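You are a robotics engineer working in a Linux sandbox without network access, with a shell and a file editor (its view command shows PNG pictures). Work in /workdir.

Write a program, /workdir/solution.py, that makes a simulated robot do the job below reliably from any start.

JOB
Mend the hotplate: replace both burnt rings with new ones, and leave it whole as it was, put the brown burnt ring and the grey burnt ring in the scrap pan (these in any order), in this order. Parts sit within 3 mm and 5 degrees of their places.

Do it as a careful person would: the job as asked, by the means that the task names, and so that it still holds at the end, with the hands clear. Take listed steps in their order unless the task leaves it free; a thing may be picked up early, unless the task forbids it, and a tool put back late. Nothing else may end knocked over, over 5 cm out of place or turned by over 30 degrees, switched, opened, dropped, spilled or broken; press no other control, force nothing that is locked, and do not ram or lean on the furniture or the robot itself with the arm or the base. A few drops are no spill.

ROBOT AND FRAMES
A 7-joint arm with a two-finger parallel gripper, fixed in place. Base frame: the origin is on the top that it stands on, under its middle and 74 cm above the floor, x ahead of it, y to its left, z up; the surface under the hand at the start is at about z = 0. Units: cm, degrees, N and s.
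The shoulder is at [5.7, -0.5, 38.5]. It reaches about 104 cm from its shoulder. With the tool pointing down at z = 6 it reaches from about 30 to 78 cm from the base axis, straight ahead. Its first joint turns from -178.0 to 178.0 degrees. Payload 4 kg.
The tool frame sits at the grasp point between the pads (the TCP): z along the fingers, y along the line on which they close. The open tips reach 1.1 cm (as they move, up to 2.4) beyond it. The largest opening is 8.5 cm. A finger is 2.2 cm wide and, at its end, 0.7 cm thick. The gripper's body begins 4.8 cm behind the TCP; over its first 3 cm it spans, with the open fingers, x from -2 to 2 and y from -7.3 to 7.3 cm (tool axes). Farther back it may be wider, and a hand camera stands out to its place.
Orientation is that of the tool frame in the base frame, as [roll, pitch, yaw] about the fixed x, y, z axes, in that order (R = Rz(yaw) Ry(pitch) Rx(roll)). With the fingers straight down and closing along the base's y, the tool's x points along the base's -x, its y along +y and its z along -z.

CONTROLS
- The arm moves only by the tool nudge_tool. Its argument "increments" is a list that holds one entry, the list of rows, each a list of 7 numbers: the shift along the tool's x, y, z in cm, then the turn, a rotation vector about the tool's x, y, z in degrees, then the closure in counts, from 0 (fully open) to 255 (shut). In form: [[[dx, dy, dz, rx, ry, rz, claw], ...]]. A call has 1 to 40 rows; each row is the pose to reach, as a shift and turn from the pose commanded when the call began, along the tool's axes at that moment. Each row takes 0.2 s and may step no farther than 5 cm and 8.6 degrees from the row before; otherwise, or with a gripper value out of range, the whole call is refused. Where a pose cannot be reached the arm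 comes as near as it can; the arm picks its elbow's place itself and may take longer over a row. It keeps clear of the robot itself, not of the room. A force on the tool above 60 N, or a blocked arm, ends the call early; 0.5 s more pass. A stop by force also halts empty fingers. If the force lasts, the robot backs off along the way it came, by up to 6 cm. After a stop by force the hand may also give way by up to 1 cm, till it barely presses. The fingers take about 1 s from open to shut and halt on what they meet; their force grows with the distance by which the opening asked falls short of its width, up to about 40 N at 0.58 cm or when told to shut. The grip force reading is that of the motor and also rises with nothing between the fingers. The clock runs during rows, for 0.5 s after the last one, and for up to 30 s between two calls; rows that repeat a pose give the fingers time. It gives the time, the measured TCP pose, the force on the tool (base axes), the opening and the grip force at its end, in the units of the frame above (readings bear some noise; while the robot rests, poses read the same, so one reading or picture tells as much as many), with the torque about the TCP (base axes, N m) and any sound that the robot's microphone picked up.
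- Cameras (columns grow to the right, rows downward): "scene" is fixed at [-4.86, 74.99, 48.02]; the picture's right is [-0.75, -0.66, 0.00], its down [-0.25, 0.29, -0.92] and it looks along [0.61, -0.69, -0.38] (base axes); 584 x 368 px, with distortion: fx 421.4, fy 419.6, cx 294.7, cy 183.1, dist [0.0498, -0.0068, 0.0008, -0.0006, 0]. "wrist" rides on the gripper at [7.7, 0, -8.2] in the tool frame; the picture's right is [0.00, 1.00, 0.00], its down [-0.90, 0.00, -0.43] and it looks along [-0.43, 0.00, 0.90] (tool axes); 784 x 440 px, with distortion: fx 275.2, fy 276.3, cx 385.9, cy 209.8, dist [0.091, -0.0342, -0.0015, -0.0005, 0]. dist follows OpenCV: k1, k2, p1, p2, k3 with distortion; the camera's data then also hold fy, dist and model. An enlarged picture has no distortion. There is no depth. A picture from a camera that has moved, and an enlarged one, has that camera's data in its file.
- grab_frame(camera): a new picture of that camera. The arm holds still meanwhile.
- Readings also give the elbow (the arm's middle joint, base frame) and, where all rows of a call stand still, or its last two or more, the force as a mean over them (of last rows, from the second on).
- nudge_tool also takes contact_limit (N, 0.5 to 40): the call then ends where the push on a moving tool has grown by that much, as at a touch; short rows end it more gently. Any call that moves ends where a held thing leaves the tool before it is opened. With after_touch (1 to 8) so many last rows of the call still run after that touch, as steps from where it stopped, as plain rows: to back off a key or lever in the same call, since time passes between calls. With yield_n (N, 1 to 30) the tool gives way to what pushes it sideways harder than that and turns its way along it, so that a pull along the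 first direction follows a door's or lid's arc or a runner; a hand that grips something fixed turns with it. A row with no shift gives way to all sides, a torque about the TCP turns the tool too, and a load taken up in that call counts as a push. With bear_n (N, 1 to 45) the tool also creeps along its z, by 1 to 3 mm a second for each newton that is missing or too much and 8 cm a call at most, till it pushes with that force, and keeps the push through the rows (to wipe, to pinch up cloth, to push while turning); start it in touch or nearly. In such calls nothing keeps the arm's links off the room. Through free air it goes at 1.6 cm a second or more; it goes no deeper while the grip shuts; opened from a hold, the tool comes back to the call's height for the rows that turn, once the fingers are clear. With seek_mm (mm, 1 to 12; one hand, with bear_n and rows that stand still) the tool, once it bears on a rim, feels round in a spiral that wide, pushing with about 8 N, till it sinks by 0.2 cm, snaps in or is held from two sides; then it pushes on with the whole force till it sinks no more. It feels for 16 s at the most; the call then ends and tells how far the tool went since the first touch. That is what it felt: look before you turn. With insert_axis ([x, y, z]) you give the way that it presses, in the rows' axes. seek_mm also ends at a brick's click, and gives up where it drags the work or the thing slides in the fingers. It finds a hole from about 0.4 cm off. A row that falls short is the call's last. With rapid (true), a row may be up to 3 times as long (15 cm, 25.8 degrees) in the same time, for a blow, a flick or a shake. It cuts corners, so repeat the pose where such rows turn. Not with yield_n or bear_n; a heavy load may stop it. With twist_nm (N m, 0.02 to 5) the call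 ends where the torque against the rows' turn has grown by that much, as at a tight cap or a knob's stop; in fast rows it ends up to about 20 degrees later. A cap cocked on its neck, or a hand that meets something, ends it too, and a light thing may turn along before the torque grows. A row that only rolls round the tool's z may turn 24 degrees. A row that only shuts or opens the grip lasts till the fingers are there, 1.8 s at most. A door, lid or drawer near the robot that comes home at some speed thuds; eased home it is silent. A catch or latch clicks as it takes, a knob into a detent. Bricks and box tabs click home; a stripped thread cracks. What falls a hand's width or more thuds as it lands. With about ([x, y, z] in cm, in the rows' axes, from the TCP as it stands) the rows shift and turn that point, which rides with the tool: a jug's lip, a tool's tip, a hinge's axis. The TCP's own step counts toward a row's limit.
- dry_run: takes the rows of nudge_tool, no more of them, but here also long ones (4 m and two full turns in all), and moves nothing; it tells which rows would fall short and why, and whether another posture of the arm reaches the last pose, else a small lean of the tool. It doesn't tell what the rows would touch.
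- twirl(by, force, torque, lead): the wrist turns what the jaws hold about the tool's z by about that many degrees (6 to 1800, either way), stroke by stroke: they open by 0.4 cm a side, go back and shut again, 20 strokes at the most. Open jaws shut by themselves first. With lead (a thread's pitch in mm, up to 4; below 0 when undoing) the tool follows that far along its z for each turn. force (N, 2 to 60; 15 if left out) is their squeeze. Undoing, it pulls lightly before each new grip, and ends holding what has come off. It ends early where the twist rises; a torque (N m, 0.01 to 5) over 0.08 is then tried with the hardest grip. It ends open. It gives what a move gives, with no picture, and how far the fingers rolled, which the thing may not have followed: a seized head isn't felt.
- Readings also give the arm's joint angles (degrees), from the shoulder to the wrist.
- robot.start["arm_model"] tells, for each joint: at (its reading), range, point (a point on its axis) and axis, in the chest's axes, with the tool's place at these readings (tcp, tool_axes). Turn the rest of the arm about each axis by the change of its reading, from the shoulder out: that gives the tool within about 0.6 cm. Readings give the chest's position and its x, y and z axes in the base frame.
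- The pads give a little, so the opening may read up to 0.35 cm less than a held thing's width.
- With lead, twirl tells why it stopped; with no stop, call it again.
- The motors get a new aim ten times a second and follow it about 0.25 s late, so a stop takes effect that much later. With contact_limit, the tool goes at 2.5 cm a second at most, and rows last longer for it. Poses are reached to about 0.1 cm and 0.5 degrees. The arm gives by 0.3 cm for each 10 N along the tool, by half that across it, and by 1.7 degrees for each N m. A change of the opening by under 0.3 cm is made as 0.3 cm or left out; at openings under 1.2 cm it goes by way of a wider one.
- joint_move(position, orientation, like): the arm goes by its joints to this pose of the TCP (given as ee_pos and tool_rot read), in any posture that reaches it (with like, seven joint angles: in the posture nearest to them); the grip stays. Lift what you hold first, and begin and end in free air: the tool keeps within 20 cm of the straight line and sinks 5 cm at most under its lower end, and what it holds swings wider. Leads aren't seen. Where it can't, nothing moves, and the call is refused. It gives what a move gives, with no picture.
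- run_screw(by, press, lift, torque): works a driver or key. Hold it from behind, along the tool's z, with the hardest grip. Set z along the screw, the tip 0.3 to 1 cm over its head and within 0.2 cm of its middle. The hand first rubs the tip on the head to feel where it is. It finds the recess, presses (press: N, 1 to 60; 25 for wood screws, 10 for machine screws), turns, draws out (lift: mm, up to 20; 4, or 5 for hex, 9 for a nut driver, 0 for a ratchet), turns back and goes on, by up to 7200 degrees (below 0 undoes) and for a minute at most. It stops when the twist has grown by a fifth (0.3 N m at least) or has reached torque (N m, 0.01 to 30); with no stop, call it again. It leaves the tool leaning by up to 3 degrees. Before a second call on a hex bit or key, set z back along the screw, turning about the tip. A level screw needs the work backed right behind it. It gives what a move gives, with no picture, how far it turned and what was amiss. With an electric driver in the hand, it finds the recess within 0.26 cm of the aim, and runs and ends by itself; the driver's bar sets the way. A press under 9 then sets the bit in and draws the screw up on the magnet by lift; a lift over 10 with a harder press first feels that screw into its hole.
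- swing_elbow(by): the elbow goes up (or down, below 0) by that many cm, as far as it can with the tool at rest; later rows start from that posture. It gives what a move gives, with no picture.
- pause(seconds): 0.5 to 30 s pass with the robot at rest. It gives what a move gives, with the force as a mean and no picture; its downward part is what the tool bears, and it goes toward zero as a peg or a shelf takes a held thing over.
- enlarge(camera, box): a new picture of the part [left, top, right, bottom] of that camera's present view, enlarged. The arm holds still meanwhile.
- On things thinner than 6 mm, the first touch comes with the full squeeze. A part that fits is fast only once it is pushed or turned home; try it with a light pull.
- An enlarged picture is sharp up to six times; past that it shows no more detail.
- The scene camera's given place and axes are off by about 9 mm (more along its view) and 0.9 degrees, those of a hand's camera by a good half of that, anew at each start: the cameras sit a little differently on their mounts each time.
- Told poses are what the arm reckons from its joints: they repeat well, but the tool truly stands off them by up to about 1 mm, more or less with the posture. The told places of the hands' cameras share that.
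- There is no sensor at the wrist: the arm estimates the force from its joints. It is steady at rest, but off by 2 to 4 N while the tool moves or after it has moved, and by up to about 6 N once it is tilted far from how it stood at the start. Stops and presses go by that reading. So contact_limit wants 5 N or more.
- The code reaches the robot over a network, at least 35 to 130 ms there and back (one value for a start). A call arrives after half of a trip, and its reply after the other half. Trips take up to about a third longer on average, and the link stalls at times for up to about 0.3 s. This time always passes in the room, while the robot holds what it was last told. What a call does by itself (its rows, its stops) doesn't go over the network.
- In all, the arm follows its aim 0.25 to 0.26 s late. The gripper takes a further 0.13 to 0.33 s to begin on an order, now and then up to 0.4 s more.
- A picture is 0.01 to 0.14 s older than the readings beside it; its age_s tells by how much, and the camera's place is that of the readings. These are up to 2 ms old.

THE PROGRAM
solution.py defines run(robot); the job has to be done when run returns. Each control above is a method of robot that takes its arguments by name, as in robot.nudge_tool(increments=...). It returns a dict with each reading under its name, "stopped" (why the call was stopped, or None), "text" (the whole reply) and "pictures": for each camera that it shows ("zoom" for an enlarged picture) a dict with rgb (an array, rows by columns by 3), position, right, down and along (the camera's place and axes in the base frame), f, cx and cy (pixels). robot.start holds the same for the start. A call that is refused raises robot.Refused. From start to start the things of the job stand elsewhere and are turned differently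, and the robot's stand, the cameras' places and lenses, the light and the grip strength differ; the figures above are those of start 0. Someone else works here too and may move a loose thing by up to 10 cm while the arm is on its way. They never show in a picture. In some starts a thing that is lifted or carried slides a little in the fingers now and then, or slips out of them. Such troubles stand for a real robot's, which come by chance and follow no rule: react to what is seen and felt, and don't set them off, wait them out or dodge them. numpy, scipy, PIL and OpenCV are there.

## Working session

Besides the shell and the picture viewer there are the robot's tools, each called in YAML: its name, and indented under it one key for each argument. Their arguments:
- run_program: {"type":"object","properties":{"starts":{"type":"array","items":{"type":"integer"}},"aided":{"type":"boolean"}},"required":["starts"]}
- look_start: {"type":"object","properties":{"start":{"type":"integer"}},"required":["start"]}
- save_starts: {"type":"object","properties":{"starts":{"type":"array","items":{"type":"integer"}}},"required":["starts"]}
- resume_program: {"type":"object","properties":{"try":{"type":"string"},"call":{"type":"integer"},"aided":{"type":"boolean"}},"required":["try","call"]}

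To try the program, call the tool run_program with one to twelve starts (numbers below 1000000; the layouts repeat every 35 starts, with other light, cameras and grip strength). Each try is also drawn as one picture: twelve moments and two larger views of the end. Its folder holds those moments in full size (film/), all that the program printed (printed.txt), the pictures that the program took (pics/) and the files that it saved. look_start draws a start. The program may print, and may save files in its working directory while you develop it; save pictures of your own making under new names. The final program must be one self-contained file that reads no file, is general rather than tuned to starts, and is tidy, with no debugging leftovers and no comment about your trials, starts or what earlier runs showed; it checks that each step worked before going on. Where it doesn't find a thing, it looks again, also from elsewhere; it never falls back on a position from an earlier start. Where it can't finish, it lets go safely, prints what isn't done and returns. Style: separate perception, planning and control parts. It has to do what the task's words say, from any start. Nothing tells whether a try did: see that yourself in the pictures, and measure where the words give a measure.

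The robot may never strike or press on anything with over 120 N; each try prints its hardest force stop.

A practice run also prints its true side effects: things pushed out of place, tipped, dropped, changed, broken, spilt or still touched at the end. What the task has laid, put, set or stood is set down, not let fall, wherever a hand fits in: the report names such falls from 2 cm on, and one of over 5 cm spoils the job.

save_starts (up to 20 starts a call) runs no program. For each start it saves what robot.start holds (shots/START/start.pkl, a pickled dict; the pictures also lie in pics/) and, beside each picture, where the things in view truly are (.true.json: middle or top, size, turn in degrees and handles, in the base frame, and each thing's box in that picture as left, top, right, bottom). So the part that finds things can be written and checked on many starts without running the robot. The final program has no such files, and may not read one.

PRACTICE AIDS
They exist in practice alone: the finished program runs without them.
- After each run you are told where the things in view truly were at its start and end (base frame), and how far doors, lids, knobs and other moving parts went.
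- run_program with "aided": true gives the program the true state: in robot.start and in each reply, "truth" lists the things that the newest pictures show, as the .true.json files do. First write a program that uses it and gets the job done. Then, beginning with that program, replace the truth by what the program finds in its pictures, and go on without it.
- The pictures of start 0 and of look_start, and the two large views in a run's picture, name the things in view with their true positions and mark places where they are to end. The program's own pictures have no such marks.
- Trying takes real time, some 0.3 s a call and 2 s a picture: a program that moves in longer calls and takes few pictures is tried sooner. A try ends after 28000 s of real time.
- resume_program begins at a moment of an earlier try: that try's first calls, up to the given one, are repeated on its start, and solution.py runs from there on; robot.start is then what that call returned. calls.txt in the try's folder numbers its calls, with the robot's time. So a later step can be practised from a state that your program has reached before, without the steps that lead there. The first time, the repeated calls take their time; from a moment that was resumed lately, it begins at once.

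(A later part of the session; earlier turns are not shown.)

```bash
cd /workdir; cat src/40_plan.py; cat dev/ld.py; cat dev/lib0.py; cat solution.py; cat dev/t6.py
```

```text
# ----------------------------------------------------------------------------
# Planning: what stands where, grasps, viewpoints and paths
# ----------------------------------------------------------------------------

FULL_OPENING = 8.5
RELEASE_GAP = 0.8
HOVER, BACK_OFF = 2.5, 6.0


class Part:
    """A loose part, and its pose when last seen or set down."""

    def __init__(self, kind, frame):
        self.kind, self.pose = kind, frame


class Layout:
    """All that is known to stand on the bench."""

    def __init__(self):
        self.hotplate, self.pan, self.parts = None, None, []

    def add(self, kind, frame):
        self.parts.append(Part(kind, frame))
        return self.parts[-1]

    def solids(self, without=None, pan=True):
        solids = stand_solids()
        if self.hotplate is not None:
            solids += placed(hotplate_solids(), self.hotplate)
        if pan and self.pan is not None:
            solids += placed(PAN.solids, self.pan)
        for part in self.parts:
            if part is not without and part.pose is not None:
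                solids += placed(part.kind.solids, part.pose)
        return solids

    def seat(self, burner, height):
        return self.hotplate @ pose([0, BURNER_OFFSETS[burner], height])

    def over_hotplate(self, frame, margin=0.0):
        x, y, _ = mapped(inverse(self.hotplate), frame[:3, 3])
        return BODY_LOW[0] - margin < x < BODY_HIGH[0] + margin and abs(y) < BODY_HIGH[1] + margin

    def in_pan(self, frame):
        x, y, z = mapped(inverse(self.pan), frame[:3, 3])
        return abs(x) < PAN_HALF[0] - 2 and abs(y) < PAN_HALF[1] - 2 and z < 1.5

    def level_at(self, frame):
        """The height of the open surface under a place."""
        if self.over_hotplate(frame):
            return TRAY_Z
        return PAN_FLOOR if self.pan is not None and self.in_pan(at_height(frame, 0)) else 0.0


def surface_points(solid, spacing):
    ticks = [np.linspace(-h, h, max(int(np.ceil(2 * h / spacing)) + 1, 2)) for h in solid.half]
    if solid.is_round:
        rim = solid.half[0] * heading(np.linspace(0, 360, 3 * len(ticks[0]), endpoint=False))
        points = np.concatenate([rim + z * Z for z in ticks[2]])
    else:
        points = np.array(list(itertools.product(*ticks)))
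        points = points[np.isclose(np.abs(points), solid.half).any(axis=1)]
    return mapped(solid.frame, points)


class Body:
    """Points on the hand and on what it holds, each with the gap that it has to keep."""

    def __init__(self, openings, held=(), held_gap=0.0):
        points, gaps = [], []
        for opening in openings:
            hand = np.concatenate([surface_points(solid, 0.4 if solid.frame[2, 3] > -2 else 1.5)
                                   for solid in hand_solids(opening)])
            points.append(hand)
            gaps.append(np.clip(0.08 * (tip_depth(opening) - hand[:, 2]), 0, 1.5) + 0.12)
        for solid in held:
            points.append(surface_points(solid, 0.6))
            gaps.append(np.full(len(points[-1]), held_gap))
        self.points, self.gaps = np.concatenate(points), np.concatenate(gaps)

    def clearance(self, tool, solids):
        """By how much the body keeps its gaps from the bench and the solids, up to 3 cm."""
        points = mapped(tool, self.points)
        least = min((points[:, 2] - self.gaps).min(), 3.0)
        low, high = points.min(axis=0) - 4, points.max(axis=0) + 4
        for solid in solids:
            extent = np.abs(solid.frame[:3, :3]) @ solid.half
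            if least > -0.5 and ((solid.frame[:3, 3] + extent > low)
                                 & (solid.frame[:3, 3] - extent < high)).all():
                near = (np.abs(points - solid.frame[:3, 3]) < extent + 4).all(axis=1)
                if near.any():
                    least = min(least, (solid.distance(points[near]) - self.gaps[near]).min())
        return least


class Reach:
    """A quick measure of how well the arm reaches a pose, from the lengths of its links."""

    def __init__(self, start):
        model = start["arm_model"]
        points = np.array(model["point"]) + start["chest position"]
        self.shoulder = np.r_[points[0, :2], points[1, 2]]
        upper, lower = (np.linalg.norm(points[i] - points[i + 2]) for i in (1, 3))
        self.hand = np.linalg.norm(np.array(model["point"][5]) - model["tcp"])
        self.near, self.far = (np.sqrt(upper ** 2 + lower ** 2 + 2 * upper * lower * np.cos(bend))
                               for bend in np.radians(model["range"][3][::-1]))

    def wrist(self, tool):
        return tool[:3, 3] - self.hand * tool[:3, 2] - self.shoulder

    def bearing(self, tool):
        x, y, _ = self.wrist(tool)
        return np.degrees(np.arctan2(y, x))

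    def roll(self, tool):
        """About the last joint's angle: 0 with the camera on the side away from the robot."""
        return wrap(hand_yaw(tool) - self.bearing(tool))

    def strain(self, tool):
        """0 for an easy pose, more near the arm's limits, infinite beyond them."""
        wrist = self.wrist(tool)
        span, roll = np.linalg.norm(wrist), abs(self.roll(tool))
        slack = min(span - self.near, self.far - span, np.linalg.norm(wrist[:2]) - 18)
        if slack < 0.8 or roll > 155:
            return np.inf
        return max(4 - slack, 0) + max(roll - 100, 0) / 25


def hand_yaw(tool):
    """The direction of the hand's camera side, whatever its lean."""
    return np.degrees(np.arctan2(tool[0, 1], -tool[1, 1]))


def hand_lean(tool):
    return np.degrees(np.arcsin(np.clip(tool[2, 0], -1, 1)))


def hover_over(tool):
    return shifted(tool, HOVER * Z)


def stand_off(tool):
    """Where the hand comes from and goes to: up a little, then back along its fingers."""
    return shifted(tool, HOVER * Z - BACK_OFF * tool[:3, 2])


def grasps(kind, frame):
    """Tool poses that would grip a part, each with a cost for its awkwardness.

    A grate is gripped in the angles between its spokes, which centres it.  A round part is
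    gripped across its middle, from any side and with the hand leaning as need be.
    """
    depth = tip_depth(kind.width)
    if kind is GRATE:
        for yaw, higher in itertools.product(range(45, 360, 90), (0, 0.2, 0.42)):
            yield 5 * higher, frame @ hand_pose((kind.tip + higher + depth) * Z, yaw)
        return
    middle = mapped(frame, 0.8 * Z) - 0.8 * Z
    for yaw, lean, higher in itertools.product(yaw_of(frame) + np.arange(0, 360, 15),
                                               (0, 10, 20, 30, 38, 45, 52, 58, -10, -20, -30, -36),
                                               (0, 0.5)):
        sine = np.sin(np.radians(lean))
        tool = hand_pose(middle + 0.8 * sine * heading(yaw)
                         + (kind.tip + higher + 1.1 * abs(sine)) * Z, yaw, lean)
        cost = abs(lean) / 12 + 6 * higher
        if kind is NEW_RING:
            cost += 1.5 * np.sin(np.radians(yaw - yaw_of(frame))) ** 4
        if tilt_of(frame) > 4:
            cost += 10 * abs(tool[:3, 1] @ frame[:3, 2])
        yield cost, shifted(tool, -depth * tool[:3, 2])


def viewpoints(target, distance, reach, solids, now):
    """Tool poses from which the hand's camera sees a place well, handiest first."""
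    options = []
    for yaw, lean, farther in itertools.product(hand_yaw(now) + np.arange(0, 360, 30),
                                                (0, 15, 30, 45, -15, -30), (1.0, 1.5)):
        tool = hand_pose(target, yaw, lean)
        tool = shifted(tool, -farther * distance * tool[:3, 2])
        turn = abs(reach.roll(tool) - reach.roll(now))
        options.append((reach.strain(tool) + abs(lean - 5) / 15 + turn / 90 + 3 * farther, tool))
    body = Body([FULL_OPENING])
    around = np.vstack([target, target + 3 * heading(np.arange(0, 360, 60))])
    for cost, tool in sorted(options, key=lambda option: option[0]):
        eye = mapped(tool, CAMERA_PLACE)
        if (np.isfinite(cost) and body.clearance(tool, solids) > 1.5
                and not any(solid.hides(around, eye).any() for solid in solids
                            if solid.half.min() > 1.5 and solid.distance(around).min() > 0.3)):
            yield tool


def sweep(start, end, reach, arc=False):
    """Poses at small steps from one tool pose to another, turning the way that the wrist can."""
    turn = (reach.roll(end) - reach.roll(start) + reach.bearing(end) - reach.bearing(start))
    if abs(wrap(turn)) < 20:
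        turn = wrap(turn)
    rest = untwist(inverse(start) @ pose(yaw=-turn) @ end)[3:]
    a, b = start[:3, 3] - reach.shoulder, end[:3, 3] - reach.shoulder
    bearings, radii = [np.degrees(np.arctan2(p[1], p[0])) for p in (a, b)], [
        np.linalg.norm(p[:2]) for p in (a, b)]
    count = int(max(np.linalg.norm(b - a) * (1.5 if arc else 1) / 0.5,
                    (abs(turn) + np.linalg.norm(rest)) / 1.5, 1))
    path = []
    for t in np.linspace(0, 1, count + 1)[1:]:
        place = a + t * (b - a)
        if arc:
            place = (np.interp(t, (0, 1), radii) * heading(np.interp(t, (0, 1), bearings))
                     + place[2] * Z)
        axes = pose(yaw=t * turn) @ start @ twist(np.r_[0, 0, 0, t * rest])
        path.append(pose(place + reach.shoulder, axes=axes[:3, :3]))
    return path


def routes(start, end, body, solids, reach):
    """Paths that keep clear of everything, lowest first: up, across and down."""
    gap = min(1.0, body.clearance(start, solids) - 0.1, body.clearance(end, solids) - 0.1)
    low, high = sorted((start[2, 3], end[2, 3]))
    for height in [low] + [high + rise for rise in (0, 2, 4, 7, 10, 14, 19, 25, 32)]:
        up, down = (at_height(tool, max(height, tool[2, 3])) for tool in (start, end))
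        for arc in (False, True):
            path = sweep(start, up, reach) + sweep(up, down, reach, arc) + sweep(down, end, reach)
            if all(body.clearance(tool, solids) > gap for tool in path[len(path) // 2::-3]
                   + path[len(path) // 2::3]):
                yield path


import glob,pickle,types,sys
def load(parts=None):
    m=types.ModuleType('S'); fs=sorted(glob.glob('/workdir/src/*.py'))
    for f in fs: exec(compile(open(f).read(),f,'exec'),m.__dict__)
    return m
S=load()
import numpy as np, cv2
def draw(view,items,scale=1,gamma=.7):
    im=(255*(view.rgb[...,::-1]/255)**gamma).astype(np.uint8); im=cv2.resize(im,None,fx=scale,fy=scale,interpolation=cv2.INTER_CUBIC)
    for shape,frame,*sol in items:
        span=max(0.08*view.pixels_per_cm(frame[:3,3]),1.3)
        sc=S.EdgeScan(view,shape,frame,span,sol[0] if sol else ())
        ok=sc.edges(0.,span)[1]>sc.CLEAR
        for p,o in zip(sc.pixels,ok): cv2.circle(im,tuple(np.rint(((p+.5)*scale-.5)*8).astype(int)),9,(0,255,0) if o else (0,0,255),-1,cv2.LINE_AA,3)
    return im
def mont(ims,cols,w,out='/workdir/pics/m1.png'):
    ims=[cv2.resize(i,(w,int(i.shape[0]*w/i.shape[1])),interpolation=cv2.INTER_AREA) for i in ims]; h=max(i.shape[0] for i in ims)
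    M=np.zeros((h*((len(ims)+cols-1)//cols),w*cols,3),np.uint8)
    for k,i in enumerate(ims): M[h*(k//cols):h*(k//cols)+i.shape[0],w*(k%cols):w*(k%cols+1)]=i
    cv2.imwrite(out,M)
def oldview(path,w=8.5):
    d=pickle.load(open(path,'rb')); T=S.pose(d['p'][0],axes=d['p'][1])
    return S.View(d['pic'],blockers=S.placed(S.hand_solids(w)[:7],T))
import numpy as np, cv2, pickle
from scipy.spatial.transform import Rotation as Rot
def Rz(a): return Rot.from_euler('z',a,degrees=True).as_matrix()
def down(psi,tilt=0): 
    return Rz(psi)@np.diag([-1.,1,-1])@Rot.from_euler('y',tilt,degrees=True).as_matrix()
class Arm:
    def __init__(s,robot):
        s.r=robot; s.last=robot.start; s.claw=0; s.sync(); s.n=0
    def pose(s):
        return np.array(s.last['ee_pos'],float),Rot.from_euler('xyz',s.last['tool_rot'],degrees=True).as_matrix()
    def sync(s): s.p,s.R=s.pose()
    def show(s,tag=''):
        l=s.last
        print(tag,'t',l['clock'],'p',l['ee_pos'],l['tool_rot'],'F',l['ft_force'],'M',l['moment'],'w',l['width'],l['finger_force'],'q',l['joint angles'],'stop',l['stopped'],l.get('sound'))
    def go(s,p,R=None,step=4.,rstep=8.,claw=None,hold=0,**kw):
        p=np.array(p,float); R=s.R if R is None else R
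        if claw is not None: s.claw=claw
        d=s.R.T@(p-s.p); rv=Rot.from_matrix(s.R.T@R).as_rotvec(degrees=True)
        n=int(max(1,np.ceil(np.linalg.norm(d)/step),np.ceil(np.linalg.norm(rv)/rstep)))
        if n+hold>40:
            s.go(s.p+(p-s.p)/2,s.R@Rot.from_rotvec(rv/2,degrees=True).as_matrix(),step,rstep,**kw)
            return s.go(p,R,step,rstep,hold=hold,**kw)
        rows=[[*map(float,d*k/n),*map(float,rv*k/n),s.claw] for k in range(1,n+1)]
        rows+=[rows[-1]]*hold
        s.last=s.r.nudge_tool(increments=[rows],**kw)
        s.p,s.R=p,R
        if s.last['stopped']: s.sync()
        return s.last
    def grip(s,c):
        return s.go(s.p,claw=c)
    def shot(s,name,cam='wrist',box=None):
        r=s.r.grab_frame(camera=cam) if box is None else s.r.enlarge(camera=cam,box=box)
        pic=list(r['pictures'].values())[0]
        cv2.imwrite(name+'.png',pic['rgb'][...,::-1])
        pickle.dump({'pic':pic,'truth':r.get('truth'),'p':s.pose()},open(name+'.pkl','wb'))
        return pic
import numpy as np, cv2, pickle
from scipy.spatial.transform import Rotation as Rot
def Rz(a): return Rot.from_euler('z',a,degrees=True).as_matrix()
def down(psi,tilt=0): 
    return Rz(psi)@np.diag([-1.,1,-1])@Rot.from_euler('y',tilt,degrees=True).as_matrix()
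class Arm:
    def __init__(s,robot):
        s.r=robot; s.last=robot.start; s.claw=0; s.sync(); s.n=0
    def pose(s):
        return np.array(s.last['ee_pos'],float),Rot.from_euler('xyz',s.last['tool_rot'],degrees=True).as_matrix()
    def sync(s): s.p,s.R=s.pose()
    def show(s,tag=''):
        l=s.last
        print(tag,'t',l['clock'],'p',l['ee_pos'],l['tool_rot'],'F',l['ft_force'],'M',l['moment'],'w',l['width'],l['finger_force'],'q',l['joint angles'],'stop',l['stopped'],l.get('sound'))
    def go(s,p,R=None,step=4.,rstep=8.,claw=None,hold=0,**kw):
        p=np.array(p,float); R=s.R if R is None else R
        if claw is not None: s.claw=claw
        d=s.R.T@(p-s.p); rv=Rot.from_matrix(s.R.T@R).as_rotvec(degrees=True)
        n=int(max(1,np.ceil(np.linalg.norm(d)/step),np.ceil(np.linalg.norm(rv)/rstep)))
        if n+hold>40:
            s.go(s.p+(p-s.p)/2,s.R@Rot.from_rotvec(rv/2,degrees=True).as_matrix(),step,rstep,**kw)
            return s.go(p,R,step,rstep,hold=hold,**kw)
        rows=[[*map(float,d*k/n),*map(float,rv*k/n),s.claw] for k in range(1,n+1)]
        rows+=[rows[-1]]*hold
        s.last=s.r.nudge_tool(increments=[rows],**kw)
        s.p,s.R=p,R
        if s.last['stopped']: s.sync()
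        return s.last
    def grip(s,c):
        return s.go(s.p,claw=c)
    def shot(s,name,cam='wrist',box=None):
        r=s.r.grab_frame(camera=cam) if box is None else s.r.enlarge(camera=cam,box=box)
        pic=list(r['pictures'].values())[0]
        cv2.imwrite(name+'.png',pic['rgb'][...,::-1])
        pickle.dump({'pic':pic,'truth':r.get('truth'),'p':s.pose()},open(name+'.pkl','wb'))
        return pic
class Kin:
    def __init__(s,start):
        m=start['arm_model']; C=np.array(start['chest axes']).T; c=np.array(start['chest position'])
        s.at=np.array(m['at']); s.lim=np.array(m['range'])
        s.pt=np.array(m['point'])@C.T+c; s.ax=np.array(m['axis'])@C.T
        s.ax/=np.linalg.norm(s.ax,axis=1)[:,None]
        s.p=C@m['tcp']+c; s.R=C@np.array(m['tool_axes']).T
    def fk(s,q):
        Rs=Rot.from_rotvec(s.ax*(q-s.at)[:,None],degrees=True).as_matrix()
        R=np.eye(3); t=np.zeros(3); P=[];A=[]
        for i in range(7):
            P.append(R@s.pt[i]+t); A.append(R@s.ax[i])
            t=t+R@(s.pt[i]-Rs[i]@s.pt[i]); R=R@Rs[i]
        return R@s.p+t,R@s.R,np.array(P),np.array(A)
    def ik(s,p,R,q3=0):
        w=p-31*R[:,2]
        q=np.array([np.degrees(np.arctan2(w[1],w[0]-6)),45,q3,90,0,45,0.])
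        for it in range(60):
            a,B,P,A=s.fk(q)
            e=np.r_[p-a,20*Rot.from_matrix(R@B.T).as_rotvec()]
            if np.linalg.norm(e)<.02: break
            J=np.vstack([np.cross(A,a-P).T,20*A.T]); J[:,2]=0
            d=J.T@np.linalg.solve(J@J.T+1*np.eye(6),e)
            q+=np.degrees(d*min(1,.5/np.abs(d).max()))
        return (q+180)%360-180,np.linalg.norm(e)
def cl(w): return int(round(255*(1-w/8.5)))
def run(robot):
    a=Arm(robot); k=Kin(robot.start)
    T={t['name']:t for t in robot.start['truth']}
    G=[np.array(t['centre']) for t in robot.start['truth'] if t['name']=='pan grate']
    c=(G[0]+G[1])/2; y=T['pan grate']['yaw']-180
    def jm(p,R,q3=0):
        p=np.array(p,float); q,e=k.ik(p,R,q3)
        try:
            a.last=robot.joint_move(position=p.tolist(),orientation=Rot.from_matrix(R).as_euler('xyz',degrees=True).tolist(),like=q.tolist())
        except robot.Refused as x: print('refused',x)
        a.sync(); print('want',p.round(2),q.round(1),round(e,2)); a.show(); print('   fk',k.fk(np.array(a.last['joint angles']))[0].round(2))
    a.go(a.p*[1,1,0]+[0,0,45])
    jm([40,0,50],down(0)); a.shot('o0')
    jm([42,0,50],down(-90)); a.shot('o1')
    i=0
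    for psi,z,b in((-90,32,0),(-180,30,-10),(-135,24,10),(0,30,10),(-45,24,-10),(-90,22,10),(-200,22,10)):
        p=np.r_[c[:2]+Rz(y)[:2,0]*b,z]
        jm(p,down(psi+y)); a.shot('k%d'%i); a.shot('z%d'%i,box=[170,0,610,250]); i+=1
    for t in ([*c[:2],20],[c[0]+10,c[1],18],[c[0]-10,c[1],17]):
        t=np.array(t); R=down(-90+y)
        for j in range(4):
            a.sync(); a.go(t,R); p,Q=a.pose(); print('fine',j,(p-t).round(2),Rot.from_matrix(Q@R.T).as_rotvec(degrees=True).round(2),a.last['clock'],a.last['joint angles'])
        a.last=robot.pause(seconds=.5);p,Q=a.pose(); print('pause',(p-t).round(2))
from ld import *
import time
np.set_printoptions(suppress=True,linewidth=150)
for s in (0,13,18):
  for n in ('o0','o1'):
    v=oldview(f'../runs/007_start{s}/{n}.pkl'); t=time.time()
    print(s,n,[(round(a,2),S.untwist(b)[[0,1,5]].round(1)) for a,b in S.match_pattern(v,(45,0),60,S.LIP_Z,S.brightness,S.hotplate_pattern,24)])
    H=S.find_hotplate(v,(45,0),60); print('  H',None if H is None else S.untwist(H)[[0,1,5]].round(1),time.time()-t); t=time.time()
    P=S.find_pan(v,(45,0),60); print('  P',None if P is None else S.untwist(P)[[0,1,5]].round(1),time.time()-t); t=time.time()
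    print('  R',[S.untwist(p)[[0,1,5]].round(1) for p in S.find_round(v,S.NEW_RING,(45,0),60,0)],time.time()-t)
    if H is not None: print('  front',S.yaw_of(S.face_front([v],H)))
```

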